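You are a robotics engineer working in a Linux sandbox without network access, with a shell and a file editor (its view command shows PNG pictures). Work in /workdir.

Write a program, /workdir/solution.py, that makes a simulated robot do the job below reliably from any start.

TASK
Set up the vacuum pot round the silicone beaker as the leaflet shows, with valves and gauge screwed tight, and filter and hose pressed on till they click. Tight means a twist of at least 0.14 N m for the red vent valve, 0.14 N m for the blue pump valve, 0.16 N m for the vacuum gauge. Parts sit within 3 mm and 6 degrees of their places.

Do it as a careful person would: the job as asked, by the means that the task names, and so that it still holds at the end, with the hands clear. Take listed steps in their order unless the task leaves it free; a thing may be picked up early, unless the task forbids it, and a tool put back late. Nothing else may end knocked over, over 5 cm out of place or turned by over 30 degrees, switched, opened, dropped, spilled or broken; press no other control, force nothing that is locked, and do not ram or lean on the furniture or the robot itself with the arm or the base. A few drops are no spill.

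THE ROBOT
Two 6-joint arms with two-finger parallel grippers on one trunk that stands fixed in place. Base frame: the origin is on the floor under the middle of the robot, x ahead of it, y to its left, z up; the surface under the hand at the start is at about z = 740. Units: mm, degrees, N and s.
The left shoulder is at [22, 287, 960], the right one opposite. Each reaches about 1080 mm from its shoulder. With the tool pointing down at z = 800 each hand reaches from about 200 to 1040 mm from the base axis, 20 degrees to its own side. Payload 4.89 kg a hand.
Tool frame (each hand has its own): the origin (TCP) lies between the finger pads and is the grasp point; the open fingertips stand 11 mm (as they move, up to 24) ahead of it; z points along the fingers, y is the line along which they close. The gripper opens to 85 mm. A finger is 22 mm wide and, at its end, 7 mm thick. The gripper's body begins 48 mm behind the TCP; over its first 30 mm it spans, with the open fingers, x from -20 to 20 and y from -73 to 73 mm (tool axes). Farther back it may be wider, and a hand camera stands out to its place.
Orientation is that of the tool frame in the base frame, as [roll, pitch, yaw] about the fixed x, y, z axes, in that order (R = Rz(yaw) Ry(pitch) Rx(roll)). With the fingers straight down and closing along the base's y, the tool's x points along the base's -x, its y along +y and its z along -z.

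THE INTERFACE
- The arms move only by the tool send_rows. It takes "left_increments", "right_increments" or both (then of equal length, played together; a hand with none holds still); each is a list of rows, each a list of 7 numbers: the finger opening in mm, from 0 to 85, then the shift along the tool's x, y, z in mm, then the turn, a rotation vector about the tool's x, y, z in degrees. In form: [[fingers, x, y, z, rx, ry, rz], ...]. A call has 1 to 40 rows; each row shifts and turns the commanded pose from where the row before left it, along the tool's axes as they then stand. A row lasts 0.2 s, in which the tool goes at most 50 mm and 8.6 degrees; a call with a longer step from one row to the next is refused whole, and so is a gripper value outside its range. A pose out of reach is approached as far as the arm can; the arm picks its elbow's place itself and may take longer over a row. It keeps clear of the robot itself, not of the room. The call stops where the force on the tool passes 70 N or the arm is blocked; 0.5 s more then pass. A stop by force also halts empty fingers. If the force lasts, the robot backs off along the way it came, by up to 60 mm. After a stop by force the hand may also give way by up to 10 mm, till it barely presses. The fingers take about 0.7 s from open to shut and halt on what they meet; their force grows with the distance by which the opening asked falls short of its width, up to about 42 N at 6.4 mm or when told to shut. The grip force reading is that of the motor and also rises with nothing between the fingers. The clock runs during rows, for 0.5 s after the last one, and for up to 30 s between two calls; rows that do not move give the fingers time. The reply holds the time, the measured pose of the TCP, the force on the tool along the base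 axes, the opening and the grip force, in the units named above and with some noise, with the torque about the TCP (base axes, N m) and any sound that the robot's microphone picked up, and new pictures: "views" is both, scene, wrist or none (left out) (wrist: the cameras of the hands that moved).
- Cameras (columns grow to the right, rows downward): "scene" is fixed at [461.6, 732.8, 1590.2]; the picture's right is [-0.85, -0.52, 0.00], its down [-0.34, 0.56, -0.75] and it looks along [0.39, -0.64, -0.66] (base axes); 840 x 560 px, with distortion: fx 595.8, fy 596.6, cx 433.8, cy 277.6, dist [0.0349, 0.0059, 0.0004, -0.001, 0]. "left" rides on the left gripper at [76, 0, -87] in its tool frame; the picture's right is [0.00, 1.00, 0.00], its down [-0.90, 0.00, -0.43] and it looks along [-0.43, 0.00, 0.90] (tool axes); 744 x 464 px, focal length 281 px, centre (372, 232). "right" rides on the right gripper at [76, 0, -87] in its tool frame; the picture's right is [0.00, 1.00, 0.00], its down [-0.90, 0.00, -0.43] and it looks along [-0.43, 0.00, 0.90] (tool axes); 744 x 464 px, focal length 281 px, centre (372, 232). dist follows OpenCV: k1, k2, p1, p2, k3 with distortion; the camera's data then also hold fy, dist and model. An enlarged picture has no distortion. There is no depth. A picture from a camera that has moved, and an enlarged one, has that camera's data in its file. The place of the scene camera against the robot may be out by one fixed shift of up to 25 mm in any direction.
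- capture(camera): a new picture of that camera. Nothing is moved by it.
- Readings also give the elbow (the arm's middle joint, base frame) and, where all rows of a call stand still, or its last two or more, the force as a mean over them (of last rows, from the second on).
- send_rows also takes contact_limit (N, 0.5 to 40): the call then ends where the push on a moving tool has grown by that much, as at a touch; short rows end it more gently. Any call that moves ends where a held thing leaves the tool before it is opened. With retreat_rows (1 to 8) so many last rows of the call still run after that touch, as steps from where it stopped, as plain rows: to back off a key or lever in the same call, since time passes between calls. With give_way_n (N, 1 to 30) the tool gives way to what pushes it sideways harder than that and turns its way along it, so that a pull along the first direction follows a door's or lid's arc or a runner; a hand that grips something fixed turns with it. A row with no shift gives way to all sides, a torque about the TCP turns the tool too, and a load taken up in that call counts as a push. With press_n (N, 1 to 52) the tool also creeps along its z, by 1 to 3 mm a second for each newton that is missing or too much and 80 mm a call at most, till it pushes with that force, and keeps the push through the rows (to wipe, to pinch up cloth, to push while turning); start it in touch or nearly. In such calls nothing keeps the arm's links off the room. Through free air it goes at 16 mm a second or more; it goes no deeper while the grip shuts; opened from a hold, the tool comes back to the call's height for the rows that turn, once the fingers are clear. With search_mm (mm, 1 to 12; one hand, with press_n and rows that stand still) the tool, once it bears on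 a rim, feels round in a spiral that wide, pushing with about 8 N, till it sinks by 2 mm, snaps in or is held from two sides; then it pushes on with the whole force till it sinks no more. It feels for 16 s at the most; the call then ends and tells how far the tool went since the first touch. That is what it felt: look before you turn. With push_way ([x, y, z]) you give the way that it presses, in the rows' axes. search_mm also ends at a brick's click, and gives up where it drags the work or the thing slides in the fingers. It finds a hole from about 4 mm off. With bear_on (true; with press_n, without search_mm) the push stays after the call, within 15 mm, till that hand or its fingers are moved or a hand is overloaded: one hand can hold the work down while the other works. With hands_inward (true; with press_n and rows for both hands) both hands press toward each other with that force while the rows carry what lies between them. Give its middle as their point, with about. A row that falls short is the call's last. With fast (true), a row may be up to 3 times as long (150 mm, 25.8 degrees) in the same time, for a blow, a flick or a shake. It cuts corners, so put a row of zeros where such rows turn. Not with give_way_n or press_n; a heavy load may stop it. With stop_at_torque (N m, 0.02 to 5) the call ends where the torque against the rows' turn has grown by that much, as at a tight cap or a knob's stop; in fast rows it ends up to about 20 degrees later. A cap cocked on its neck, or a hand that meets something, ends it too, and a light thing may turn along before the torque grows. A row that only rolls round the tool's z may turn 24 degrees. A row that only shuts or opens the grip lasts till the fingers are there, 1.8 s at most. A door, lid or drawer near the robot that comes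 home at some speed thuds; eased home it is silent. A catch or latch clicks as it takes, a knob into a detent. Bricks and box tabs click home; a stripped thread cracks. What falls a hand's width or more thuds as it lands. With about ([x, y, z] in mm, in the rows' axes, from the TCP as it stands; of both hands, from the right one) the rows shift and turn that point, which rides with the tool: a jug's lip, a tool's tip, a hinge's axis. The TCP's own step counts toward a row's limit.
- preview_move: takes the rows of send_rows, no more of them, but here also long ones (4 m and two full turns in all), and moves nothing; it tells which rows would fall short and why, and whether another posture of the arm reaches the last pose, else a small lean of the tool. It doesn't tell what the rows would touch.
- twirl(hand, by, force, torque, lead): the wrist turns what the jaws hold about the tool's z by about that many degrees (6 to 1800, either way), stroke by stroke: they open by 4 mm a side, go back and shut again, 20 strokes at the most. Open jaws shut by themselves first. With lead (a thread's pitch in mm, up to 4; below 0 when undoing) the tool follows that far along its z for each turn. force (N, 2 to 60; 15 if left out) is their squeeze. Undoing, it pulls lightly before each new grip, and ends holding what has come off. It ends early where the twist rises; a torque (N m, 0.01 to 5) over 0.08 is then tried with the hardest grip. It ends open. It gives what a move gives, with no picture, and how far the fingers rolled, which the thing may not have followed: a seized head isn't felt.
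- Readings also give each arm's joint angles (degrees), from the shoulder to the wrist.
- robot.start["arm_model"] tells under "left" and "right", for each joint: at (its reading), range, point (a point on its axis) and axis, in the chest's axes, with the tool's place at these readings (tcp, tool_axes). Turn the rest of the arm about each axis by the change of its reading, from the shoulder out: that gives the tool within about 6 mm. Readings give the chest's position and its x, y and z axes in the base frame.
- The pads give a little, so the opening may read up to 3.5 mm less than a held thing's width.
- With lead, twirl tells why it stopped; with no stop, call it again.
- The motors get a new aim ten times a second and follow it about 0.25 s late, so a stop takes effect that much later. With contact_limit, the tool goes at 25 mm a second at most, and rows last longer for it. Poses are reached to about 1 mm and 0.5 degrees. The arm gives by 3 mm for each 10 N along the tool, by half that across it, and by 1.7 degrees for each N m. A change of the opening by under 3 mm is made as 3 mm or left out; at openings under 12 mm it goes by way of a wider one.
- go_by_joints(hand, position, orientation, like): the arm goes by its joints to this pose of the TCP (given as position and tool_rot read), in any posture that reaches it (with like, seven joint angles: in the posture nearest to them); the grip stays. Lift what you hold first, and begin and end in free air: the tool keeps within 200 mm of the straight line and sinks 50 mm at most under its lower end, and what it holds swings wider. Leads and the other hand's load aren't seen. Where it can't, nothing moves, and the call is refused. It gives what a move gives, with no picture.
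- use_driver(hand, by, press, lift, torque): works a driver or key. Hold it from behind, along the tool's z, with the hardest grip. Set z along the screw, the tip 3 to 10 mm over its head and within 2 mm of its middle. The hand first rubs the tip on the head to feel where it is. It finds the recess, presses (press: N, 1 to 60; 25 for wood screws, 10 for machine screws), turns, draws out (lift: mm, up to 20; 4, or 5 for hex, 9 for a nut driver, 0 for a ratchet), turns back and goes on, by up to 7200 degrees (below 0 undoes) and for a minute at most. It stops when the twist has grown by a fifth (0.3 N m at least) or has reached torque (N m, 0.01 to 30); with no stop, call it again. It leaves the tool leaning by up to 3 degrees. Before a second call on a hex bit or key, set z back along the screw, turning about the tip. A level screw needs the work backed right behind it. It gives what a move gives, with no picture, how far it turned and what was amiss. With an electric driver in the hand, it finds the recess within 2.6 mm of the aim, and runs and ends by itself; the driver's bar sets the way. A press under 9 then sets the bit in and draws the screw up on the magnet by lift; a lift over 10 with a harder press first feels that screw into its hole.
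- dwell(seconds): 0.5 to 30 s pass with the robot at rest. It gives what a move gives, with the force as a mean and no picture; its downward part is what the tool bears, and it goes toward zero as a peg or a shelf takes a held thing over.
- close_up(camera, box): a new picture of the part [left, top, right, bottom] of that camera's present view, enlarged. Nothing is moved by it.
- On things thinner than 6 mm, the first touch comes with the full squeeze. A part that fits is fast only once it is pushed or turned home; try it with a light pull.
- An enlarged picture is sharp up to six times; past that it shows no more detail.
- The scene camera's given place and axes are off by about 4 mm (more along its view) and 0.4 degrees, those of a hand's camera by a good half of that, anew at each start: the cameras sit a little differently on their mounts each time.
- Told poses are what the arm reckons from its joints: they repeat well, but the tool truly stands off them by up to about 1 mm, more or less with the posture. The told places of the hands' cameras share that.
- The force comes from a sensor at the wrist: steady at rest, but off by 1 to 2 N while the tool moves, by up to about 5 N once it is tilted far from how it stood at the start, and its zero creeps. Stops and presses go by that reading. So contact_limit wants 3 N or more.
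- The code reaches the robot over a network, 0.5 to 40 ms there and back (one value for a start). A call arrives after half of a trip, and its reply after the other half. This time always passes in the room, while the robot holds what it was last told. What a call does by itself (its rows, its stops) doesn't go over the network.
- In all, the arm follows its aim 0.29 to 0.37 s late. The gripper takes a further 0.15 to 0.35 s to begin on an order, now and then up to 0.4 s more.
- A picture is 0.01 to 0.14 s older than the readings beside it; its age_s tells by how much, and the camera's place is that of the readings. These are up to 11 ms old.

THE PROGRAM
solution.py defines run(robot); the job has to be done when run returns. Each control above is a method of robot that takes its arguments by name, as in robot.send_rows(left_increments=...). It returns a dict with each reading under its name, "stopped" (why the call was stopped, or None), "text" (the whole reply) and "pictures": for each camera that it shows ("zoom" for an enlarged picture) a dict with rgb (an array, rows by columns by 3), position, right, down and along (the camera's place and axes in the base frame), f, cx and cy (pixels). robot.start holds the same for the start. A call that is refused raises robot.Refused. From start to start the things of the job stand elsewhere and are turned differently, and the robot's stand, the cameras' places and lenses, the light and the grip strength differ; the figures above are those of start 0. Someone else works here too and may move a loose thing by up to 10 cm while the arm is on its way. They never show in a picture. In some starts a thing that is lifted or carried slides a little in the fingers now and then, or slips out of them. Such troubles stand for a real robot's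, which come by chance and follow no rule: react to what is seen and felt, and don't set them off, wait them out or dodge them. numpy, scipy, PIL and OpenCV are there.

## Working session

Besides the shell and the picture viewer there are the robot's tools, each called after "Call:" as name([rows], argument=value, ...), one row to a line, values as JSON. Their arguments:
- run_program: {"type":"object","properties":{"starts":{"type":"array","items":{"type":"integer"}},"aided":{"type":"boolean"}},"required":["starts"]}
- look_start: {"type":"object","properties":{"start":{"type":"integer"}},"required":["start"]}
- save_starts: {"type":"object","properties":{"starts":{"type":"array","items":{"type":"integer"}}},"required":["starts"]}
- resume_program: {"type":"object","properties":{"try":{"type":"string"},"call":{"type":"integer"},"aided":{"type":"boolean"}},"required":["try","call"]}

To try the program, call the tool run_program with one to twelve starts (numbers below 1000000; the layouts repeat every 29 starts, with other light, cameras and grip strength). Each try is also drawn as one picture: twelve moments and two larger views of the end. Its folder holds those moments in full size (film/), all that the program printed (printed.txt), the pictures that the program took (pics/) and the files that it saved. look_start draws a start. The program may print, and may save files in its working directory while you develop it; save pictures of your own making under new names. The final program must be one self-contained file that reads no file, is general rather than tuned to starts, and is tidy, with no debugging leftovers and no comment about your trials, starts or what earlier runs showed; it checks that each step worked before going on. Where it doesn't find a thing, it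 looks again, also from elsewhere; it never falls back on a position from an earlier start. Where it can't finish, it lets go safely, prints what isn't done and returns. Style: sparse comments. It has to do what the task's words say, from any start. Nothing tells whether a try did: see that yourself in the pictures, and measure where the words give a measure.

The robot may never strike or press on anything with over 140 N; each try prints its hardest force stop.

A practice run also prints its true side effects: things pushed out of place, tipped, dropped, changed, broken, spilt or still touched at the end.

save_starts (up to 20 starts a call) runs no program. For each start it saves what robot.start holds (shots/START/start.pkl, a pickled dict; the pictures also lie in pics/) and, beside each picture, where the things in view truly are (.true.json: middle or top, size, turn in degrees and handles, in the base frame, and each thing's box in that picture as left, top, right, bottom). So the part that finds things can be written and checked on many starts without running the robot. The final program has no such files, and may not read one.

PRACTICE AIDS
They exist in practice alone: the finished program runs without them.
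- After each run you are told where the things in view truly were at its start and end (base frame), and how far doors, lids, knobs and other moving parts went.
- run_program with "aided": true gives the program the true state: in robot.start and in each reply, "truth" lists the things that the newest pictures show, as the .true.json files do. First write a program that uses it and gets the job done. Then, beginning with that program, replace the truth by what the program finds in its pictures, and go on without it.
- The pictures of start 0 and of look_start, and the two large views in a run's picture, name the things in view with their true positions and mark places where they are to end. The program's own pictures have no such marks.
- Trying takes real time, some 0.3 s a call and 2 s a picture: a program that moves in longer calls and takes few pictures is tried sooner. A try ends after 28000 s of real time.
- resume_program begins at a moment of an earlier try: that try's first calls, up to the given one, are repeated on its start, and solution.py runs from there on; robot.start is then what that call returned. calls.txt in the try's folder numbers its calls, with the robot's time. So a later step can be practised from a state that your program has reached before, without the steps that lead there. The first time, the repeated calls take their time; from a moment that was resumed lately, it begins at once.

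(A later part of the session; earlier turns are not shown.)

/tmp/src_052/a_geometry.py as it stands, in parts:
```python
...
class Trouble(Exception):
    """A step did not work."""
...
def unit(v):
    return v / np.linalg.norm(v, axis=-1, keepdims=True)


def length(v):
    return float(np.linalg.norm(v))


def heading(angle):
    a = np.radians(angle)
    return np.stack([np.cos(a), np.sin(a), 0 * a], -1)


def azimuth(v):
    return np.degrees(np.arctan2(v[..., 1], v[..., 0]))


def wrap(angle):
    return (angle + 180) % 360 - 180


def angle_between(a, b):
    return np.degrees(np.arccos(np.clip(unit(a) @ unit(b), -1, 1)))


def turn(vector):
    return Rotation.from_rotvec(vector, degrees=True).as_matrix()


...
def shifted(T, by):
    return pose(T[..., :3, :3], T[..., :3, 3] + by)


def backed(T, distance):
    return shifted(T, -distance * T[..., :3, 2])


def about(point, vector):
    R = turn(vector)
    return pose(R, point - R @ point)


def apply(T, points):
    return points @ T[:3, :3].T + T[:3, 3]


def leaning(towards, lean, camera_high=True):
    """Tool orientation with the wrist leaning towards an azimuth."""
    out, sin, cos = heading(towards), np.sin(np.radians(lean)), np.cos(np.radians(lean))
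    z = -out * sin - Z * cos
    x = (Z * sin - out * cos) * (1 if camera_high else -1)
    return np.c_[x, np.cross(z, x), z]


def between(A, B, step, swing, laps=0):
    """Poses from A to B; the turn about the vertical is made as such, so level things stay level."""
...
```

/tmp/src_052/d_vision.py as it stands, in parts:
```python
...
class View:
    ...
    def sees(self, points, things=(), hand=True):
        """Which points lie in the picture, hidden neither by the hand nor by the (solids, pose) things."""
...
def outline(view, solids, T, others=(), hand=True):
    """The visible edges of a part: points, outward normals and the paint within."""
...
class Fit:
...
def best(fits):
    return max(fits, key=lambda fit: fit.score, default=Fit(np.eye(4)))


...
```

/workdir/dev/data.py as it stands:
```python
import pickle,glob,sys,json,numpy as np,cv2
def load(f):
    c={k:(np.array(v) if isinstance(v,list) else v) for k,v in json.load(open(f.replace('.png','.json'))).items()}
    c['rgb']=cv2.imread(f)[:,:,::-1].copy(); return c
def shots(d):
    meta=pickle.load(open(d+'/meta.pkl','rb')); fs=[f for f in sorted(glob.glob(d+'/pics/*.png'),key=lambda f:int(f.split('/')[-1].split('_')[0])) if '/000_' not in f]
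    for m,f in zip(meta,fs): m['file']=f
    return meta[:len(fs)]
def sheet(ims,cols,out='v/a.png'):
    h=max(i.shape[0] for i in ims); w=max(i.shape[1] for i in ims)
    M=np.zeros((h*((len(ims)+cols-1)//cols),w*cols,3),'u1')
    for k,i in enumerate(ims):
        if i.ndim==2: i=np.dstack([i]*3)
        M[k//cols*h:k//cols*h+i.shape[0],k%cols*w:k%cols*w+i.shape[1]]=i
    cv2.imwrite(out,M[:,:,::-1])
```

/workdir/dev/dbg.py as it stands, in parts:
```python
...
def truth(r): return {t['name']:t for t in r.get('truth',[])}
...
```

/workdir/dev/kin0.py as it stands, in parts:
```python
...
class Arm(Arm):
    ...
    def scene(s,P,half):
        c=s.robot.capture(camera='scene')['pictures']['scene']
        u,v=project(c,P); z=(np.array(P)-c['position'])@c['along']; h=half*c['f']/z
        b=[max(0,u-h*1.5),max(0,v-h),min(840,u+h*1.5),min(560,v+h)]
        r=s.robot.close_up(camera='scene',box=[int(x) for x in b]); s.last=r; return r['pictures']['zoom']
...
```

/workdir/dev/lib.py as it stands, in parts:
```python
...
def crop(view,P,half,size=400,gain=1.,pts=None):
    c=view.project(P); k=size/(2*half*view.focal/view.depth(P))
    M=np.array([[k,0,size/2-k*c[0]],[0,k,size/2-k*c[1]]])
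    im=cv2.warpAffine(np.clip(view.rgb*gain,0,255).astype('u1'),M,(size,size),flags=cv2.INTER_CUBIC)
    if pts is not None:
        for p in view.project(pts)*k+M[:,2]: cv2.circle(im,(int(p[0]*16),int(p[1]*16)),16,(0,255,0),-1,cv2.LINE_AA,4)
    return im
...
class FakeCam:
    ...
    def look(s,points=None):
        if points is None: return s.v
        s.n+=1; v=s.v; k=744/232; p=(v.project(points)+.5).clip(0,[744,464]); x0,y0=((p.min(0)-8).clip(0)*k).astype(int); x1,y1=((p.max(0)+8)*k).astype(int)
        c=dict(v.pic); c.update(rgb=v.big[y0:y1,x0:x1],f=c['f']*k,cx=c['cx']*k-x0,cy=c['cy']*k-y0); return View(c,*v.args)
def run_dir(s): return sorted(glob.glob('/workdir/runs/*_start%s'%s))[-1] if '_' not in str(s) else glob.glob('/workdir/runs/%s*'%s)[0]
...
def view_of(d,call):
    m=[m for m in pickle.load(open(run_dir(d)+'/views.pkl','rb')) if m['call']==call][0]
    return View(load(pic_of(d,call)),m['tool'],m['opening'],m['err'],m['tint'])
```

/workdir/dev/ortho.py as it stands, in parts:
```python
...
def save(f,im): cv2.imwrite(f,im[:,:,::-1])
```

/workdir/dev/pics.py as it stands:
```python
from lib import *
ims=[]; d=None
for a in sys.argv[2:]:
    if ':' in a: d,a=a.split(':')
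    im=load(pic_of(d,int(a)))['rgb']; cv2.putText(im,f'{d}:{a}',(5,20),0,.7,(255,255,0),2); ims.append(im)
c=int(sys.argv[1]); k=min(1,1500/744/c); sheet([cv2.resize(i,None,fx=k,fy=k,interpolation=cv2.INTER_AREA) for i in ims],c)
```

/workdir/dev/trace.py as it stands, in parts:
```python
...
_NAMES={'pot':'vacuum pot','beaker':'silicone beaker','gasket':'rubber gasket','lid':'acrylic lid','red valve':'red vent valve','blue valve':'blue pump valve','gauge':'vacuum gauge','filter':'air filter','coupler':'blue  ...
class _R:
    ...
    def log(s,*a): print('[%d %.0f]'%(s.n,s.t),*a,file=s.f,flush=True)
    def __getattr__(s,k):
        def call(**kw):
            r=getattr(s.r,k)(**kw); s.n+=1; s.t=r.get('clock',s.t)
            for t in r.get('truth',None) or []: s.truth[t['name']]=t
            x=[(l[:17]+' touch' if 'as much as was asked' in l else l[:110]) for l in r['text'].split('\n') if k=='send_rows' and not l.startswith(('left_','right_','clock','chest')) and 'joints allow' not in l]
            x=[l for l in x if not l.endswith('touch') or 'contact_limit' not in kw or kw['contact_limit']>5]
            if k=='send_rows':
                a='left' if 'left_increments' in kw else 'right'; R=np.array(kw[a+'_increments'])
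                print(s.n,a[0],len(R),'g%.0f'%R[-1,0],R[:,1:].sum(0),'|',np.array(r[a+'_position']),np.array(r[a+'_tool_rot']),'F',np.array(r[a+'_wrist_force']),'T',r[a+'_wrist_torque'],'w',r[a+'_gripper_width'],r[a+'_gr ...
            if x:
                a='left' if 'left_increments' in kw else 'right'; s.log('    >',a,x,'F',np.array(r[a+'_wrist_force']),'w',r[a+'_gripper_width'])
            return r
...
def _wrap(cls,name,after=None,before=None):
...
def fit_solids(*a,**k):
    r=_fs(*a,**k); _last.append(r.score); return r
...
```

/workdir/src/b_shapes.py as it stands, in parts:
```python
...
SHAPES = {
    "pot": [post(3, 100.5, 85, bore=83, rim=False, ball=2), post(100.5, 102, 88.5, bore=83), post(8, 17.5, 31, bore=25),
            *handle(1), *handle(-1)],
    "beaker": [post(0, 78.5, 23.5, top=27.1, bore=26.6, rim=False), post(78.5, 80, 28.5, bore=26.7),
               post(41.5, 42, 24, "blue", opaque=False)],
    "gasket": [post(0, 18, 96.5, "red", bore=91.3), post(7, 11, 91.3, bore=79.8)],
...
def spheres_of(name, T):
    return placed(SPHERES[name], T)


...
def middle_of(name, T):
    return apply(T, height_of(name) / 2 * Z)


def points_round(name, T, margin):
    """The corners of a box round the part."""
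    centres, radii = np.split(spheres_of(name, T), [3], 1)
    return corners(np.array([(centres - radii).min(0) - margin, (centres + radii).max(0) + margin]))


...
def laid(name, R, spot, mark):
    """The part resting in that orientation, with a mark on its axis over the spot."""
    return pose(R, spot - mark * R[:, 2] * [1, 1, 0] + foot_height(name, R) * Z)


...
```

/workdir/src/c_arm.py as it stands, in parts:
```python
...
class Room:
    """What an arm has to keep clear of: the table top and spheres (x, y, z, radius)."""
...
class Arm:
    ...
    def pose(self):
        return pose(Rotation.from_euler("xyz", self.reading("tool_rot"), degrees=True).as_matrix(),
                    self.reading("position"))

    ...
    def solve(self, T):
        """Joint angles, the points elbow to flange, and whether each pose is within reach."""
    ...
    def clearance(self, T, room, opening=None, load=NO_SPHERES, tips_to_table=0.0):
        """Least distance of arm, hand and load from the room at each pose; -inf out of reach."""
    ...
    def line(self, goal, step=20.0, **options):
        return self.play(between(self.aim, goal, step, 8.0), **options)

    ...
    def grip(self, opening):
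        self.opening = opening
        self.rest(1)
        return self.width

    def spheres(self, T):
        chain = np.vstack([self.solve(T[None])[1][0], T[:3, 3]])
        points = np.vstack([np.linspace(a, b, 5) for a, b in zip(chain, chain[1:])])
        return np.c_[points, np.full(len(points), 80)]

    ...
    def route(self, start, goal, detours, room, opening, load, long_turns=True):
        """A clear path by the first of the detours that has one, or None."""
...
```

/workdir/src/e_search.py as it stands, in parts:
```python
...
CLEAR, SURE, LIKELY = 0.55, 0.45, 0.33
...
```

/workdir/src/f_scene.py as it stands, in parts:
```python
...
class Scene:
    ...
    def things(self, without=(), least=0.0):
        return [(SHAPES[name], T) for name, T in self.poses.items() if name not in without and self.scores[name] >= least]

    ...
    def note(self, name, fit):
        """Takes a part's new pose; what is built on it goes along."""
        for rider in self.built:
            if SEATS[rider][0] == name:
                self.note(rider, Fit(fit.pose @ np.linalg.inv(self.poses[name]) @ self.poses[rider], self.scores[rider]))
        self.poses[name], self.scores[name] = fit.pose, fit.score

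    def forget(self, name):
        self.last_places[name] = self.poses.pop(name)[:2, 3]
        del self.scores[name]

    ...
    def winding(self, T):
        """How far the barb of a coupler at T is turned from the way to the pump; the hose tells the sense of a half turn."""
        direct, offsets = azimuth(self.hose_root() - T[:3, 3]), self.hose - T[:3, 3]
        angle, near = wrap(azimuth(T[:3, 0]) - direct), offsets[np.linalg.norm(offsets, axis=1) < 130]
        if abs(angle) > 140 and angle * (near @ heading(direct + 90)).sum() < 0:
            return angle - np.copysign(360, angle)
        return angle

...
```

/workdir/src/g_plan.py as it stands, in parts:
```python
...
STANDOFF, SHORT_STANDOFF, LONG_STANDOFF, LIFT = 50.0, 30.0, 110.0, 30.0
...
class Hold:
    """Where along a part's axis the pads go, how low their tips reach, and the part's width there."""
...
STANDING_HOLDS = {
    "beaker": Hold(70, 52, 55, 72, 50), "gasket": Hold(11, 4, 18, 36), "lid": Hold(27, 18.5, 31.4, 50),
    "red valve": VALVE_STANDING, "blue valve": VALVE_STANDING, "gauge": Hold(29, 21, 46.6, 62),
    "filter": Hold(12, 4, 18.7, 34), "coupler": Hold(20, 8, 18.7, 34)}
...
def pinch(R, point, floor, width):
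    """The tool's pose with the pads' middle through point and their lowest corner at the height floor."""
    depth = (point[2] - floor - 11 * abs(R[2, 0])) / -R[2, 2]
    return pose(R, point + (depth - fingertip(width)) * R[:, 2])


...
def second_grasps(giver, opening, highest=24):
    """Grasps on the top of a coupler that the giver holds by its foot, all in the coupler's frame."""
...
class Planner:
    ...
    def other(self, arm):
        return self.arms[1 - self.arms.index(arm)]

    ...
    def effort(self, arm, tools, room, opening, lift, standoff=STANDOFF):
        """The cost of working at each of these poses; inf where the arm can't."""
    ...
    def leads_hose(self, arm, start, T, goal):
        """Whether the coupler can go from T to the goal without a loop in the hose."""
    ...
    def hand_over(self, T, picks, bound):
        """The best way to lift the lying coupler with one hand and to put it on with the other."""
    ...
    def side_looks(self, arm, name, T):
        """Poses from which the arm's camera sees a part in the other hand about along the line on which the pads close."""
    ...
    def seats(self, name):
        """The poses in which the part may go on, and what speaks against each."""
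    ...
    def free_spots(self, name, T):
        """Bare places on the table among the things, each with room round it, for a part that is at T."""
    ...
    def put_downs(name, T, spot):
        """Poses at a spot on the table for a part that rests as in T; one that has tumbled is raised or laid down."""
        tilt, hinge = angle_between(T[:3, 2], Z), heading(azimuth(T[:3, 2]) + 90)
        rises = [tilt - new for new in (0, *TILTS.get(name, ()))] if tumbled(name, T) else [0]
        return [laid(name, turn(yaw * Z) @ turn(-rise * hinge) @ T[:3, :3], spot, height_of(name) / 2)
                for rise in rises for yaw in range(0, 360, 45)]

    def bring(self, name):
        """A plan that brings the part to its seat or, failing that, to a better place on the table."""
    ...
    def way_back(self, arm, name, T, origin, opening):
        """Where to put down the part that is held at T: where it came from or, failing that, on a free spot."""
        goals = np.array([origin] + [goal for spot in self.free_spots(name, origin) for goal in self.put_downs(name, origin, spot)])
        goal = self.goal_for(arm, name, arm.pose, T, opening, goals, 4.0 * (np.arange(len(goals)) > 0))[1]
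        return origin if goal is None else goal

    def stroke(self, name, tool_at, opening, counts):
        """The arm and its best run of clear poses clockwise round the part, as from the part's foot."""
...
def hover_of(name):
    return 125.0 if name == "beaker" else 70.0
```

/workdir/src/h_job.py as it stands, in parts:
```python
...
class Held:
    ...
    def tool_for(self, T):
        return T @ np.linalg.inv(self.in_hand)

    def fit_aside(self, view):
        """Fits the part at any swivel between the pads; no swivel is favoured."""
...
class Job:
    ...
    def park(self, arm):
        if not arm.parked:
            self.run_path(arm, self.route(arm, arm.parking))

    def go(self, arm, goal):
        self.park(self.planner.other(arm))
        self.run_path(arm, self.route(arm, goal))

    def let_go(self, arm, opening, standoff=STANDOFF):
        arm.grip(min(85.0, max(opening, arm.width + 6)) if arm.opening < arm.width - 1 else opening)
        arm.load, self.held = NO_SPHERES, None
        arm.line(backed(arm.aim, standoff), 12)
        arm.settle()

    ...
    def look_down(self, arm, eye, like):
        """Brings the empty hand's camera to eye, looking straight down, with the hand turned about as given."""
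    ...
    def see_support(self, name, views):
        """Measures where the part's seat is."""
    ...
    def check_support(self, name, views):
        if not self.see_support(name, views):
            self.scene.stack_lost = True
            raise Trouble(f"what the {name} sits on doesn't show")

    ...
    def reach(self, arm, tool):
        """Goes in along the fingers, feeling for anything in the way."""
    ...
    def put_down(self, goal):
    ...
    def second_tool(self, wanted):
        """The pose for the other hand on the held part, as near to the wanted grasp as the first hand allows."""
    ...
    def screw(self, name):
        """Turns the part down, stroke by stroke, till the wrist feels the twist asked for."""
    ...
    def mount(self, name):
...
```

```bash
cd /workdir; cat dev/t_plan2.py | head -30; tail -22 runs/053_start308/rows.txt | cut -c1-170 | head -14; grep -n "^8[0-9] \|^9[0-9] " runs/053_start312/rows.txt | cut -c1-190
```

```text
from lib import *
class Rob: pass
d,call,name=sys.argv[1:4]
S=Scene(); S.__dict__.update(pickle.load(open(run_dir(d)+'/scene%s.pkl'%call,'rb')))
S.first_places=S.first_places if isinstance(S.first_places,dict) else {}
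r=Rob(); r.start=pickle.load(open(run_dir(d)+'/start.pkl','rb')); arms=[Arm(r,'left'),Arm(r,'right')]; P=Planner(S,arms); t0=time.time(); T=S.poses[name]
def tl(t): return '%.0f@%.0f'%(angle_between(t[:3,2],-Z),azimuth(-t[:3,0]))
p=P.bring(name); a=p.grasp.tool; b=p.goal@np.linalg.inv(T)@a
o='%s %.0fs %s cost %.1f %s at%.1f o%.0f %s %s'%(d,time.time()-t0,p.arm.name,p.cost,'' if p.final else 'SHUNT',p.grasp.hold.at,p.grasp.hold.opening,tl(a),tl(b))
if p.second:
    g=p.second.grasp; tip=corners(hand_boxes(18.7)[0]); o+=' HANDOVER floor %.1f lean %.0f cost %.1f'%(apply(g.tool,tip)[:,2].min(),angle_between(g.tool[:3,2],-Z),g.cost)
print(o)
65 r 7 g85 [ 106.2 -151.8  184.5    0.     0.     0. ] | [ 587.2 -117.3 1056.8] [-179.9  -25.1   90. ] F [ 0.4 -1.2 -0.6] T [0.21, 0.05, 0.01] w 85.1 0.1
66 r 2 g85 [0. 0. 0. 0. 0. 0.] | [ 587.4 -117.4 1056.8] [-179.9  -25.1   90. ] F [ 0.5 -0.9 -0.7] T [0.18, 0.05, 0.02] w 85.1 0.0
71 r 10 g26 [ 91.8 -30.  103.8 -12.  -41.8  18.6] | [586.9 -55.9 956.6] [169.8  15.   67.3] F [-1.1  0.8  1.4] T [-0.05, -0.12, 0.05] w 25.9 0.0
72 r 2 g26 [0. 0. 0. 0. 0. 0.] | [586.8 -55.9 956.7] [169.8  14.9  67.3] F [-1.2  0.9  0.9] T [-0.1, -0.14, 0.04] w 25.9 0.0
80 r 17 g26 [-1.1 -0.6 50.4 -0.3  0.2 -0.7] | [589.4 -71.4 909.2] [169.5  14.7  67.9] F [0.2 0.7 3.4] T [-0.08, -0.04, 0.01] w 25.9 0.2
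81 r 1 g0 [0. 0. 0. 0. 0. 0.] | [589.  -71.8 909.3] [169.4  14.7  67.8] F [-1.4  0.1  1.9] T [-0.07, -0.13, -0.01] w 17.6 30.0
83 r 4 g0 [ -7.7   5.2 -28.5   0.    0.    0. ] | [589.8 -72.1 938.1] [169.5  14.6  67.9] F [ 1.2 -1.5 -0.7] T [-0.1, -0.21, 0.06] w 17.6 29.6
84 r 40 g0 [-153.1  225.   -17.8  -56.4  -16.4 -115.9] | [ 766.6 -179.2 1043.3] [ 178.2   44.4 -159.8] F [-1.2 -1.8  2.6] T [-0.06, 0.19, -0.02] w 17.6 29.7
85 r 6 g0 [-15.6  -1.7  16.9 -19.6  -6.4 -20.6] | [ 786.8 -167.4 1042.9] [-178.8   51.3 -129.1] F [-0.2 -0.4  1.4] T [0.03, 0.11, 0.11] w 17.6 29.4
86 r 2 g0 [0. 0. 0. 0. 0. 0.] | [ 787.4 -167.8 1042.8] [-178.7   51.2 -129.2] F [ 1.7 -1.4  2.2] T [-0.14, 0.31, 0.14] w 17.9 30.3
88 r 4 g0 [-15.6  -0.3 -12.5   0.    0.    0. ] | [ 787.3 -167.2 1063.5] [-178.6   51.2 -129.2] F [ 0.3 -2.3  0.9] T [0.07, 0.1, 0.13] w 17.9 30.0
89 r 4 g0 [-15.6  -0.3 -12.5   0.    0.    0. ] | [ 787.5 -167.6 1082.7] [-178.7   51.2 -129.2] F [ 0.7 -1.5  0.4] T [0.05, 0.14, 0.1] w 17.9 29.8
90 r 3 g0 [-10.9  -0.2  -8.8   0.    0.    0. ] | [ 787.5 -167.5 1096.7] [-178.6   51.2 -129.2] F [ 0.6 -2.5  0.7] T [0.02, 0.12, 0.09] w 17.9 30.4
91 r 1 g0 [0. 0. 0. 0. 0. 0.] | [ 787.7 -167.5 1096.5] [-178.6   51.2 -129.2] F [-0.5 -1.5  0. ] T [0.01, 0.17, 0.1] w 17.9 29.5
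34:80 r 8 g85 [178.2 113.5 271.    0.2  39.9   0.2] | [ 713.8 -199.2 1118.4] [-179.2  -64.9   89.5] F [-1.5 -1.5  3.1] T [-0.28, -0.08, -0.15] w 84.8 0.1
35:81 r 2 g85 [0. 0. 0. 0. 0. 0.] | [ 713.9 -199.  1118.9] [-179.5  -65.    89.6] F [-1.7 -1.7  3.3] T [-0.3, -0.09, -0.18] w 84.8 0.1
36:83 r 8 g85 [-154.1 -114.2 -285.5   -0.2  -40.    -0.1] | [ 599.9 -520.8 1199.7] [179.8 -25.1  89.8] F [-1.2  0.3  1. ] T [-0.09, -0.13, -0.07] w 84.8 0.1
37:84 r 2 g85 [0. 0. 0. 0. 0. 0.] | [ 600.2 -520.6 1199.8] [179.9 -25.   89.8] F [-1.4  0.   1.7] T [-0.09, -0.16, -0.08] w 84.8 0.0
38:86 l 40 g0 [ 87.4  -4.1 -79.    0.    0.    0. ] | [ 593.5  -39.8 1191.8] [179.7  25.6 179.1] F [ 4.4 -0.4 -2.5] T [0.03, -0.03, -0.11] w 18.8 33.6
39:87 l 4 g0 [ 8.8 -0.5 -7.9  0.   0.   0. ] | [ 583.9  -39.7 1193.9] [179.6  25.9 179.1] F [ 8.1  0.  -3.5] T [0.01, -0.07, -0.14] w 18.8 34.0
40:88 l 17 g0 [-96.2   4.6  86.9   0.    0.    0. ] | [ 705.7  -36.5 1158.6] [179.6  25.4 179.2] F [-0.3 -0.3  0.6] T [-0.01, 0.12, -0.02] w 18.8 34.0
41:89 l 2 g0 [0. 0. 0. 0. 0. 0.] | [ 705.8  -36.3 1158.4] [179.6  25.3 179.2] F [ 0.3 -0.3  0.3] T [-0.01, 0.19, -0.03] w 18.8 33.7
42:90 r 8 g85 [178.6 109.4 272.5   0.2  40.   -0.1] | [ 708.4 -197.4 1117.8] [-179.6  -64.7   90.1] F [-1.7 -0.7  3. ] T [-0.31, -0.08, -0.18] w 84.8 0.1
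43:91 r 2 g85 [0. 0. 0. 0. 0. 0.] | [ 708.7 -197.8 1117.7] [179.8 -65.1  90.5] F [-1.5  0.2  3.1] T [-0.39, -0.06, -0.16] w 84.8 0.0
44:93 r 8 g85 [-153.3 -109.7 -287.2   -0.2  -40.1    0.3] | [ 599.9 -520.2 1200.1] [179.9 -25.2  89.9] F [-1.  -0.6  1.5] T [-0.02, -0.14, -0.07] w 84.8 0.1
45:94 r 2 g85 [0. 0. 0. 0. 0. 0.] | [ 600.  -519.8 1200.4] [-180.   -25.    89.9] F [-1.  -0.1  1.8] T [-0.07, -0.13, -0.05] w 84.8 0.2
46:96 l 1 g0 [0. 0. 0. 0. 0. 0.] | [ 705.7  -36.6 1158.3] [179.6  25.3 179.2] F [ 0.3 -0.9  0.6] T [0.1, 0.2, 0.01] w 18.8 34.0
47:97 l 1 g0 [0. 0. 0. 0. 0. 0.] | [ 705.7  -36.6 1158.3] [179.6  25.3 179.2] F [ 0.6 -0.6  0.4] T [0.05, 0.22, -0.02] w 18.8 34.0
48:98 l 1 g0 [0. 0. 0. 0. 0. 0.] | [ 705.7  -36.6 1158.3] [179.6  25.3 179.2] F [ 0.5 -0.8  0.6] T [0.08, 0.23, 0.0] w 18.8 33.8
49:99 l 1 g0 [0. 0. 0. 0. 0. 0.] | [ 705.7  -36.6 1158.3] [179.6  25.3 179.2] F [ 0.2 -0.6  0.4] T [0.06, 0.17, -0.02] w 18.8 34.2
```

```bash
cd /workdir; rm -f v/a.png; python dev/pics.py 4 053_start303:123 053_start303:131 053_start312:82 053_start312:92 053_start293:90 053_start293:99 053_start293:107 053_start293:115
```

```text
(no output)
```

View /workdir/v/a.png

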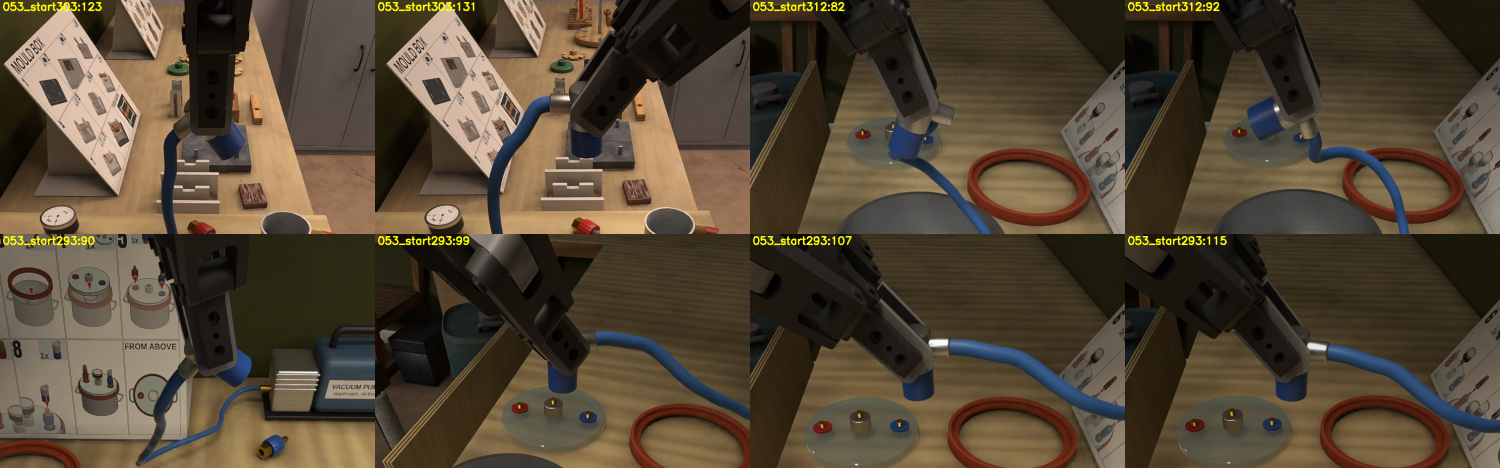

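```bash
cd /workdir; cat > dev/t_308.py <<'E'
from lib import *
class Rob: Refused=Exception
d='053_start308'
r=Rob(); r.start=pickle.load(open(run_dir(d)+'/start.pkl','rb')) if 0 else pickle.load(open(glob.glob('/workdir/runs/*_start250/start.pkl')[0] if glob.glob('/workdir/runs/*_start250/start.pkl') else '/workdir/shots/18/start.pkl','rb'))
J=Job(r); J.scene.__dict__.update(pickle.load(open(run_dir(d)+'/scene70.pkl','rb'))); S=J.scene; P=J.planner
p=P.bring('coupler'); T=S.poses['coupler']; print(p.cost,p.arm.name,p.goal[:3,3])
L,R=J.arms
def put(arm,T,w):
    arm.reply=dict(arm.reply); arm.reply[arm.name+'_position']=T[:3,3]; arm.reply[arm.name+'_tool_rot']=Rotation.from_matrix(T[:3,:3]).as_euler('xyz',degrees=True); arm.reply[arm.name+'_gripper_width']=w; arm.aim=T; arm.opening=w
put(L,L.parking,34); ih=np.linalg.inv(p.grasp.tool)@T
put(R,pose(Rotation.from_euler('xyz',[-178.7,51.2,-129.2],degrees=True).as_matrix(),np.array([787.4,-167.8,1042.8])),18)
print('planned giver',(p.goal@np.linalg.inv(ih))[:3,3],Rotation.from_matrix((p.goal@np.linalg.inv(ih))[:3,:3]).as_euler('xyz',degrees=True))
S.forget('coupler'); J.held=Held('coupler',R,p.grasp.hold,ih,T,ih); R.load=spheres_of('coupler',ih)
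for nm,t in (('planned',p.goal@p.second.grasp.tool),('actual',J.second_tool(p.second.grasp))):
    g=backed(t,LONG_STANDOFF); print(nm,g[:3,3],L.solve(g[None])[0],L.solve(g[None])[2],L.solve(t[None])[0], J.route(L,g) is not None)
room=Room(S.table,np.vstack([S.spheres(),R.spheres(R.aim)])); print(L.clearance(np.array([L.aim,g]),room,34))
goal=P.way_back(R,'coupler',J.held.pose,T,25.7); print(goal[:3,3],T[:3,3],J.route(R,J.held.tool_for(shifted(goal,LIFT*Z))) is not None, R.solve(np.array([R.aim,J.held.tool_for(shifted(goal,LIFT*Z))]))[0])
E
OMP_NUM_THREADS=1 python dev/t_308.py
```

```text
12.297089820189878 right [ 795.49 -158.08 1023.86]
planned giver [ 791.1  -169.18 1042.38] [ 167.26   50.72 -134.18]
planned [ 834.13  -32.6  1105.43] [[  7.86  57.22  25.35  74.93  30.57 -31.24]] [ True] [[ 14.26  59.51  31.84  94.61  30.32 -18.62]] True
actual [ 837.51  -30.34 1098.24] [[  7.21  60.07  21.53  68.27  27.25 -46.4 ]] [ True] [[ 13.77  60.78  30.61  90.98  26.46 -31.94]] True
[296.2  51.7]
[ 725.97 -223.4   887.33] [593.82 -70.38 887.25] True [[ -2.33  26.21  95.84 159.83  52.43 -39.23]
 [ -0.3   26.07  92.8  128.6   74.82 -22.54]]
```

```bash
cd /workdir; cat > /tmp/p2.py <<'E'
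import sys; sys.path.insert(0,'dev'); from ed import sub
sub('g','''    def goal_for(self, arm, name, start, T, opening, goals, costs, bound=np.inf):
        """The best of the goals for a part that is at T when the tool is at start."""
''','''    def ranked(self, arm, name, start, T, opening, goals, costs, bound=np.inf):
        """Costs and goals within reach, the best first, for a part that is at T when the tool is at start."""
''')
sub('g','''        if not len(left):
            return np.inf, None
        room = self.room(arm, [name])
        costs = costs[left] + self.effort(arm, tools[left], room, opening, hover_of(name))
        for cost, i in sorted(zip(costs, left)):
            if cost < bound and (name != "coupler" or self.leads_hose(arm, start, T, shifted(goals[i], hover_of(name) * Z))):
                return cost, goals[i]
        return np.inf, None
''','''        if not len(left):
            return []
        costs = costs[left] + self.effort(arm, tools[left], self.room(arm, [name]), opening, hover_of(name))
        return [(cost, goals[i]) for cost, i in sorted(zip(costs, left)) if cost < bound]

    def goal_for(self, arm, name, start, T, *choices):
        for cost, goal in self.ranked(arm, name, start, T, *choices):
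            if name != "coupler" or self.leads_hose(arm, start, T, shifted(goal, hover_of(name) * Z)):
                return cost, goal
        return np.inf, None
''')
sub('g','''            costs = np.r_[0, 0.7 + astray[1:] / 90] + (length(span)''','''            costs = 0.7 * (yaws != yaws[0]) + astray / 90 + (length(span)''')
sub('g','''    def way_back(self, arm, name, T, origin, opening):
        """Where to put down the part that is held at T: where it came from or, failing that, on a free spot."""
        goals = np.array([origin] + [goal for spot in self.free_spots(name, origin) for goal in self.put_downs(name, origin, spot)])
        goal = self.goal_for(arm, name, arm.pose, T, opening, goals, 4.0 * (np.arange(len(goals)) > 0))[1]
        return origin if goal is None else goal
''','''    def ways_back(self, arm, name, T, origin, opening):
        """Where the part that is held at T can be put down, the best first."""
        spots = self.free_spots(name, origin)
        goals = [origin] + [goal for spot in spots for goal in self.put_downs(name, origin, spot)]
        costs = 4.0 * (np.arange(len(goals)) > 0)
        if name == "coupler":
            goals += [goal for spot in spots for goal in self.put_downs(name, T, spot + 8 * Z)]
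            swings = np.array([wrap(azimuth(goal[:3, 0]) - azimuth(T[:3, 0])) for goal in goals])
            costs = np.r_[costs, [5] * (len(goals) - len(costs))] + abs(self.scene.winding(T) + swings) / 20
        return [goal for _, goal in self.ranked(arm, name, arm.pose, T, opening, np.array(goals), costs)[:12]] + [origin]
''')
sub('h','''        frame, fits = self.arm.pose[:3, :3], []
        for angle in range(-60, 61, 10):
            fit = Fit(about(self.pivot, angle * frame[:, 1]) @ self.pose)
            for play in (5, 1.5):
                fit = fit_solids([view], SHAPES[self.name], fit.pose, [play, 0.5, play, 0.5, play, 0.5], frame, pivot=self.pivot)
''','''        across, fits = self.arm.pose[:3, 1], []
        for angle in range(-90, 91, 10):
            fit = Fit(about(self.pivot, angle * across) @ self.pose)
            along = unit(np.cross(across, fit.pose[:3, 2]))
            frame = np.c_[along, across, np.cross(along, across)]
            for play in (5, 1.5):
                fit = fit_solids([view], SHAPES[self.name], fit.pose, [play, 0.5, play, 0.5, play, 2 * play], frame, pivot=self.pivot)
''')
sub('h','''    def run_path(self, arm, path):''','''    def any_route(self, arm, goals):
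        return next((path for path in (self.route(arm, goal) for goal in goals) if path is not None), None)

    def run_path(self, arm, path):''')
sub('h','''        for i in np.argsort(costs)[:min(4, np.isfinite(costs).sum())]:
            path = self.route(arm, tools[i])
            if path is not None:
                self.run_path(arm, path)
                return True
        return False
''','''        path = self.any_route(arm, tools[np.argsort(costs)[:4]])
        if path is not None:
            self.run_path(arm, path)
        return path is not None
''')
sub('h','''        paths = (self.route(arm, tool) for tool in self.planner.side_looks(arm, held.name, held.pose))
        path = next((path for path in paths if path is not None), None)
''','''        path = self.any_route(arm, self.planner.side_looks(arm, held.name, held.pose))
''')
sub('h','''        Tells whether it has swivelled.
''','''        Tells whether it has swivelled far.
''')
sub('h','''        return swivel > 4
''','''        return swivel > 10
''')
sub('h','''    def second_tool(self, wanted):
        """The pose for the other hand on the held part, as near to the wanted grasp as the first hand allows."""
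        held = self.held
        tools = [grasp.tool for grasp in second_grasps(np.linalg.inv(held.in_hand), held.hold.opening, 26)
                 if grasp.tool[:3, 0] @ wanted.tool[:3, 0] > 0]
        if not tools:
            raise Trouble(f"too little of the {held.name} stands out of the fingers")
        return held.pose @ min(tools, key=lambda tool: length((tool - wanted.tool)[:3, :3]))
''','''    def second_tools(self, like):
        """Poses for the other hand on the held part, those turned most like the given one first."""
        held = self.held
        tools = [held.pose @ grasp.tool for grasp in second_grasps(np.linalg.inv(held.in_hand), held.hold.opening, 26)]
        tools = [tool for tool in tools if tool[:3, 0] @ like[:3, 0] > 0 and self.planner.other(held.arm).solve(tool[None])[2][0]]
        if not tools:
            raise Trouble(f"the other hand can't get at the {held.name}")
        return np.array(sorted(tools, key=lambda tool: length((tool - like)[:3, :3])))
''')
sub('h','''        self.run_path(taker, self.route(taker, backed(self.second_tool(wanted), LONG_STANDOFF)))
''','''        self.run_path(taker, self.any_route(taker, backed(self.second_tools(held.pose @ wanted.tool), LONG_STANDOFF)))
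''')
sub('h','''        tool = self.second_tool(wanted)
''','''        tool = self.second_tools(taker.aim)[0]
''')
sub('h','''    def hover(self, name, goal):''','''    def seat_for_held(self):
        held = self.held
        return self.planner.goal_for(held.arm, held.name, held.arm.pose, held.pose, held.hold.opening, *self.planner.seats(held.name))[1]

    def hover(self, name, goal):''')
sub('h','''            cost, goal = self.planner.goal_for(arm, name, arm.pose, held.pose, held.hold.opening, *self.planner.seats(name))
            if not np.isfinite(cost):
''','''            goal = self.seat_for_held()
            if goal is None:
''')
sub('h','''            self.hand_over(plan)
            plan = plan.second
''','''            self.hand_over(plan)
            goal = self.seat_for_held()
            plan = plan.second if goal is None else replace(plan.second, goal=goal)
''')
sub('h','''            held.arm.line(shifted(held.arm.aim, np.clip(scene.table + 200 - held.pose[2, 3], 0, 20) * Z), 6)
            self.put_down(self.planner.way_back(held.arm, held.name, held.pose, held.origin, held.hold.opening))
''','''            arm = held.arm
            arm.line(shifted(arm.aim, np.clip(scene.table + 200 - held.pose[2, 3], 0, 20) * Z), 6)
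            self.park(self.planner.other(arm))
            goals = self.planner.ways_back(arm, held.name, held.pose, held.origin, held.hold.opening)
            self.put_down(next((T for T in goals if self.route(arm, held.tool_for(shifted(T, LIFT * Z))) is not None), held.origin))
''')
E
python /tmp/p2.py; cat > dev/t_aside.py <<'E'
from lib import *
import os
class A: pass
for f in sorted(glob.glob('/workdir/runs/%s*/aside*.pkl'%sys.argv[1]))[int(sys.argv[2])::2]:
    d=f.split('/')[-2]; call=int(f.split('aside')[-1][:-4]); name,tool,w,hw,ih,t=pickle.load(open(f,'rb'))
    v=view_of(d,call); v.tool,v.opening=tool,w; a=A(); a.pose=tool
    h=Held(name,a,Hold(0,0,hw,0),ih,None); t0=time.time(); r=h.fit_aside(v)
    print(d,call,'%.2f tilt %.1f barb %.0f'%(r.score,angle_between(r.pose[:3,2],Z),azimuth(r.pose[:3,0])),apply(r.pose,[5.5,0,17.6]).round(1),'TRUE',t['tilt'],t['yaw']+90,t['centre'],'%.1fs'%(time.time()-t0))
E
export OMP_NUM_THREADS=1; (python dev/t_aside.py 053 0 & python dev/t_aside.py 053 1; wait) | sort
```

```text
053_start293 107 0.74 tilt 5.0 barb -15 [ 796.3   21.3 1129. ] TRUE 5 -12.0 [796.0, 22.0, 1129.0] 1.8s
053_start293 115 0.76 tilt 2.9 barb -13 [ 797.9   22.3 1127.2] TRUE 1 -13.0 [798.0, 23.0, 1128.0] 1.9s
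053_start293 90 0.79 tilt 51.7 barb 82 [ 795.2   21.  1126.2] TRUE 52 97.0 [794.0, 22.0, 1127.0] 1.8s
053_start293 99 0.75 tilt 1.9 barb 31 [ 797.4   27.2 1128.3] TRUE 0 32.0 [797.0, 27.0, 1128.0] 1.6s
053_start303 123 0.63 tilt 38.1 barb 2 [ 723.     1.6 1126.1] TRUE 37 1.0 [723.0, 1.0, 1125.0] 1.3s
053_start303 131 0.76 tilt 0.3 barb 5 [ 729.8    1.5 1130.4] TRUE 1 -1.0 [730.0, 0.0, 1129.0] 1.9s
053_start312 82 0.49 tilt 18.1 barb -5 [ 716.1  -38.2 1126.2] TRUE 64 2.0 [705.0, -36.0, 1128.0] 1.6s
053_start312 92 0.66 tilt 65.1 barb 17 [ 705.6  -35.5 1126.5] TRUE 65 2.0 [706.0, -36.0, 1127.0] 1.8s
```

```bash
cd /workdir; for d in runs/052_*; do p=$(grep -m1 "support True.* pot " $d/trace.txt | sed 's/.* y\(-*[0-9.]*\) t.*/\1/'); l0=$(grep -m1 "inspect.* lid " $d/trace.txt | sed 's/.* y\(-*[0-9.]*\) t.*/\1/'); l=$(grep "stroke" $d/trace.txt | tail -1 | sed 's/.* y\(-*[0-9.]*\) t.*/\1/'); echo $d $p $l0 $l; done; sed -n 60,80p runs/052_start290/trace.txt | cut -c1-200
```

```text
runs/052_start290 -93.0 -92.0 -93.0
runs/052_start291 -94.0 -92.0 -92.0
runs/052_start292 -90.0 -93.0 -94.0
runs/052_start293 -166.0 15.0 15.0
runs/052_start294 -94.0 -95.0 -96.0
runs/052_start295 -89.0 89.0 89.0
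runs/052_start296 179.0 -1.0 -1.0
runs/052_start297 20.0 19.0 19.0
runs/052_start298 -89.0 -91.0 -91.0
runs/052_start299 -90.0 -92.0 -93.0
runs/052_start300 71.0 -111.0 -113.0
runs/052_start301 95.0 -84.0 -84.0
[175 296]   support True 0.61 0.74 by [-1.5  1.3 -0.3] seat [ 788.6   90.  1000.6] lid [786.6  30.  983. ] yaw -92 tilt 0.0 TRUE [787.0, 29.0] 984.0 y-92.0 t0
[175 296]   inspect 0.61 0.74 0.54 0.54 off [ 0.7 -2.5  2.9] red valve [ 789.3   87.4 1003.6] yaw -15 tilt 0.0 TRUE [790.0, 89.0] 1006.0 y-170.0 t0
[180 314]   stroke True False calls 2 twist 0.03 zero 0.02 F [4.8 3.6 3.2] w 26.8  [787.0, 27.0] 984.0 y-93.0 t0
[186 331]   stroke True False calls 2 twist 0.02 zero 0.01 F [-1.4  0.1  4.4] w 26.4  [787.0, 27.0] 984.0 y-92.0 t0
[192 349]   stroke True False calls 2 twist 0.03 zero 0.00 F [ 1.2 -0.7  3.4] w 26.8  [787.0, 27.0] 984.0 y-92.0 t0
[198 372]   stroke True False calls 2 twist 0.03 zero 0.00 F [0.8 0.3 3.6] w 26.8  [787.0, 27.0] 984.0 y-92.0 t0
[204 392]     > left ['stopped in row 12 (left hand): the torque grew by the amount asked; the commanded pose is now the measured one'] F [0.4 0.2 0.7] w 26.4
[218 405]   stroke False True calls 16 twist 0.23 zero 0.00 F [ 0.  -0.2  3.8] w 26.4  [787.0, 27.0] 984.0 y-92.0 t0
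[221 408] DONE red valve cpu 58
[221 408] PLAN blue valve  left 1.1 w 26.8 42 pick lean 45 tw 118 hi place lean 45 tw -165 lo yaw 15
[224 415]   locate 0.81 0.81 by [-0.8  0.7 -0.2] blue valve [615.8 -77.4 890.6] yaw 117 tilt 90.1 TRUE [616.0, -77.0] 878.0 y-62.0 t90
[228 423]   took 0.87 shown 0.87 [-0.  0.  0.] 0.0 w 26.8 blue valve [616.1 -77.6 890.5] yaw 118 tilt 90.0 TRUE [616.0, -77.0] 907.0 y-151.0 t90 F [ 1.8  0.8 -0.7]
[232 436]   held 0.72 [-1.  -1.1 -0.9] 0.3 SLID blue valve [ 784.8  -30.1 1072.7] yaw 15 tilt 0.3 TRUE [784.0, -29.0] 1072.0 y-165.0 t1
[232 436]   support True 0.80 1.00 by [ 0.  -3.4  0.9] seat [ 784.6  -33.4 1001.5] lid [787.2  26.6 983.9] yaw -93 tilt 0.0 TRUE [787.0, 27.0] 984.0 y-92.0 t0
[236 441]   held 0.86 [ 0.3 -0.   0.2] 0.4  blue valve [ 784.7  -33.8 1018.9] yaw 15 tilt 0.3 TRUE [785.0, -33.0] 1019.0 y-165.0 t1
[236 441]   support True 0.78 1.03 by [ 0.5  0.1 -0.5] seat [ 785.1  -33.3 1001. ] lid [787.6  26.6 983.4] yaw -92 tilt 0.0 TRUE [787.0, 27.0] 984.0 y-92.0 t0
[238 446]   lower [-1.1  3.7  8.8] F [-0.5  0.3  0.8]
[240 450]   lower [-1.  -0.   5.4] F [ 0.8 -0.9  1. ]
[243 454] STROKE blue valve right 31 lean 0 tw 120 hi
[251 474]   support True 0.87 1.20 by [-0.8 -0.  -0.4] seat [ 784.3  -33.3 1000.7] lid [786.6  26.6 983.1] yaw -92 tilt 0.0 TRUE [787.0, 27.0] 984.0 y-92.0 t0
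[251 474]   inspect 0.87 1.20 0.67 0.67 off [ 0.1 -0.   4.1] blue valve [ 784.4  -33.3 1004.8] yaw 15 tilt 0.0 TRUE [784.0, -33.0] 1006.0 y-165.0 t0
```

```bash
cd /workdir; cat > /tmp/p3.py <<'E'
import sys; sys.path.insert(0,'dev'); from ed import sub
sub('h','''    def screw(self, name):
        """Turns the part down, stroke by stroke, till the wrist feels the twist asked for."""
        scene, hold = self.scene, STANDING_HOLDS[name]
        arm, tools = self.planner.stroke(name, lambda lean: pinch(leaning(0, lean), hold.at * Z, hold.floor, hold.width),
                                         hold.opening, [31, 25, 19, 13, 7])
''','''    def screw(self, name):
        """Turns the part down, stroke by stroke, till the wrist feels the twist asked for."""
        scene, hold = self.scene, STANDING_HOLDS[name]
        arm, tools = self.planner.stroke(name, hold.from_above, hold.opening, [31, 25, 19, 13, 7])
''')
sub('g','''    squeeze: float = 0.0

''','''    squeeze: float = 0.0

    def from_above(self, lean):
        return pinch(leaning(0, lean), self.at * Z, self.floor, self.width)

''')
sub('h','''    # -------- the steps
''','''    def lid_error(self):
        """The lid's shift from the pot's middle and its turn from the line of the handles, as seen from over each of them."""
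        scene, errors = self.scene, []
        for side in (150, -150):
            eye = apply(scene.poses["pot"], side * X + 380 * Z)
            for arm in sorted(self.arms, key=lambda arm: length(arm.base - eye)):
                arm.opening = 85.0
                if self.look_down(arm, eye, arm.parking):
                    views = [self.cameras[arm].look(points_round("pot", shifted(scene.poses["pot"], 30 * Z), 10))]
                    if self.see_support("beaker", views) and self.see_support("filter", views):
                        pot, lid = scene.poses["pot"], scene.poses["lid"]
                        errors.append([*(lid - pot)[:2, 3], wrap(2 * (azimuth(lid[:3, 0]) - azimuth(pot[:3, 0]))) / 2])
                    break
        return np.mean(errors, 0) if errors else np.zeros(3)

    def centre_lid(self):
        """Screwing shifts the lid within its play; eases it back, with the gauge for a knob."""
        scene, hold = self.scene, STANDING_HOLDS["gauge"]
        for _ in range(2):
            *shift, yaw = self.lid_error()
            if length(shift) < 1.6 and abs(yaw) < 3.5:
                return
            arm, tools = self.planner.stroke("gauge", hold.from_above, hold.opening, [3])
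            arm.opening = hold.opening
            self.go(arm, backed(shifted(tools[1], scene.poses["gauge"][:3, 3]), SHORT_STANDOFF))
            self.check_support("filter", [self.cameras[arm].look()])
            foot = scene.poses["gauge"][:3, 3]
            self.reach(arm, shifted(tools[1], foot))
            move = shifted(about(foot, -yaw * Z), -np.r_[shift, 0])
            if abs(arm.grip(0) - hold.width) < 3:
                stops = [arm.aim, shifted(arm.aim, 2.5 * Z), shifted(move @ arm.aim, 2.5 * Z), move @ arm.aim]
                arm.play(np.concatenate([between(A, B, 0.8, 1) for A, B in zip(stops, stops[1:])]))
                scene.note("lid", Fit(move @ scene.poses["lid"], SURE))
            self.let_go(arm, hold.opening, SHORT_STANDOFF)

    # -------- the steps
''')
sub('h','''            job.mount(name)
''','''            job.mount(name)
            if name == "gauge":
                with suppress(Trouble):
                    job.centre_lid()
''')
E
python /tmp/p3.py; cat >> dev/trace.py <<'E'
def _le(s,r,b):
    p,l=_rob.truth.get(_NAMES['pot']),_rob.truth.get(_NAMES['lid'])
    _rob.log('LID error',r,*((' TRUE',np.subtract(l['centre'],p['centre'])[:2],wrap(2*(l['yaw']-p['yaw']))/2) if p and l else ()))
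_wrap(Job,'lid_error',_le); _wrap(Job,'centre_lid')
E
cat > dev/t_tilt.py <<'E'
from lib import *
d='052_start293'
tr=open(run_dir(d)+'/trace.txt').read()
import re
S=pickle.load(open(run_dir(d)+'/scene718.pkl','rb')); T=S['poses']['coupler']; sc=Scene(); sc.__dict__.update(S); print(T[:3,3],azimuth(T[:3,2]),T[:3,0])
calls=[m['call'] for m in pickle.load(open(run_dir(d)+'/views.pkl','rb')) if 712<m['call']<756]
ims=[]
for c in calls:
    v=view_of(d,c)
    if v.focal<700 or not v.sees(middle_of('coupler',T)[None],hand=False)[0]: continue
    o=sc.things(['coupler']); out=[]; fs=[]
    for tilt in (0,20,35):
        hinge=heading(azimuth(T[:3,2])+90)
        g=[laid('coupler',turn(-tilt*hinge)@T[:3,:3]@turn(roll*Z),np.r_[middle_of('coupler',T)[:2],sc.table],17.6) for roll in range(0,360,45)]
        f=best(fit_solids([v],SHAPES['coupler'],x,[4,4,1,12,5 if tilt else 1,8],turn(azimuth(T[:3,2])*Z),o,middle_of('coupler',x)) for x in g); fs.append(f)
        out.append('%.2f t%.0f bz%.1f %s'%(f.score,angle_between(f.pose[:3,2],Z),f.pose[2,0],middle_of('coupler',f.pose).round()))
    print(c,' | '.join(out)); ims.append(crop(v,middle_of('coupler',T),40,300,1.5,outline(v,SHAPES['coupler'],best(fs).pose)[0]))
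from PIL import Image; Image.fromarray(np.hstack(ims[:5])).save('/workdir/v/b.png')
E
OMP_NUM_THREADS=1 python dev/t_tilt.py
```

```text
[726.98 124.54 886.81] 28.6277975434968 [ 0.48 -0.88  0.06]
713 0.48 t90 bz0.0 [737. 130. 887.] | 0.71 t68 bz-0.2 [740. 132. 892.] | 0.66 t62 bz-0.9 [740. 132. 895.]
716 0.49 t90 bz0.1 [743. 133. 887.] | 0.69 t68 bz-0.2 [740. 132. 892.] | 0.65 t62 bz-0.9 [740. 132. 895.]
718 0.48 t90 bz0.0 [743. 133. 887.] | 0.70 t68 bz-0.2 [740. 132. 892.] | 0.66 t63 bz-0.9 [740. 132. 895.]
721 0.43 t90 bz-0.6 [740. 134. 898.] | 0.67 t67 bz0.0 [743. 132. 894.] | 0.65 t67 bz-0.6 [741. 135. 895.]
723 0.40 t90 bz-0.7 [740. 134. 898.] | 0.64 t67 bz-0.6 [742. 134. 894.] | 0.65 t67 bz-0.6 [741. 135. 895.]
724 0.43 t90 bz-0.6 [741. 133. 898.] | 0.68 t67 bz0.0 [742. 132. 894.] | 0.65 t67 bz0.1 [741. 135. 895.]
728 0.41 t90 bz-0.6 [741. 134. 898.] | 0.63 t68 bz0.0 [743. 130. 893.] | 0.65 t67 bz-0.6 [741. 135. 895.]
731 0.49 t90 bz-0.1 [737. 131. 887.] | 0.71 t68 bz-0.7 [740. 132. 895.] | 0.71 t63 bz-0.1 [740. 132. 895.]
733 0.46 t90 bz1.0 [738. 131. 887.] | 0.64 t68 bz-0.2 [740. 132. 892.] | 0.61 t62 bz-0.9 [740. 132. 895.]
738 0.46 t90 bz1.0 [738. 131. 887.] | 0.63 t68 bz-0.7 [740. 132. 893.] | 0.64 t61 bz-0.3 [740. 132. 895.]
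741 0.44 t90 bz0.0 [737. 131. 887.] | 0.61 t68 bz-0.6 [740. 132. 893.] | 0.61 t62 bz-0.9 [740. 132. 895.]
744 0.50 t90 bz0.0 [737. 130. 887.] | 0.69 t69 bz-0.2 [740. 132. 892.] | 0.69 t62 bz-0.2 [740. 132. 895.]
746 0.49 t90 bz0.1 [737. 130. 887.] | 0.67 t69 bz-0.1 [740. 132. 892.] | 0.64 t62 bz-0.9 [740. 132. 895.]
749 0.50 t90 bz0.1 [737. 130. 887.] | 0.63 t69 bz-0.6 [740. 132. 893.] | 0.68 t62 bz-0.2 [740. 132. 895.]
753 0.49 t90 bz0.0 [737. 130. 887.] | 0.61 t69 bz-0.6 [740. 132. 893.] | 0.67 t61 bz-0.2 [740. 132. 895.]
755 0.49 t90 bz0.1 [737. 130. 887.] | 0.68 t68 bz-0.2 [740. 132. 892.] | 0.67 t61 bz-0.2 [740. 132. 895.]
```

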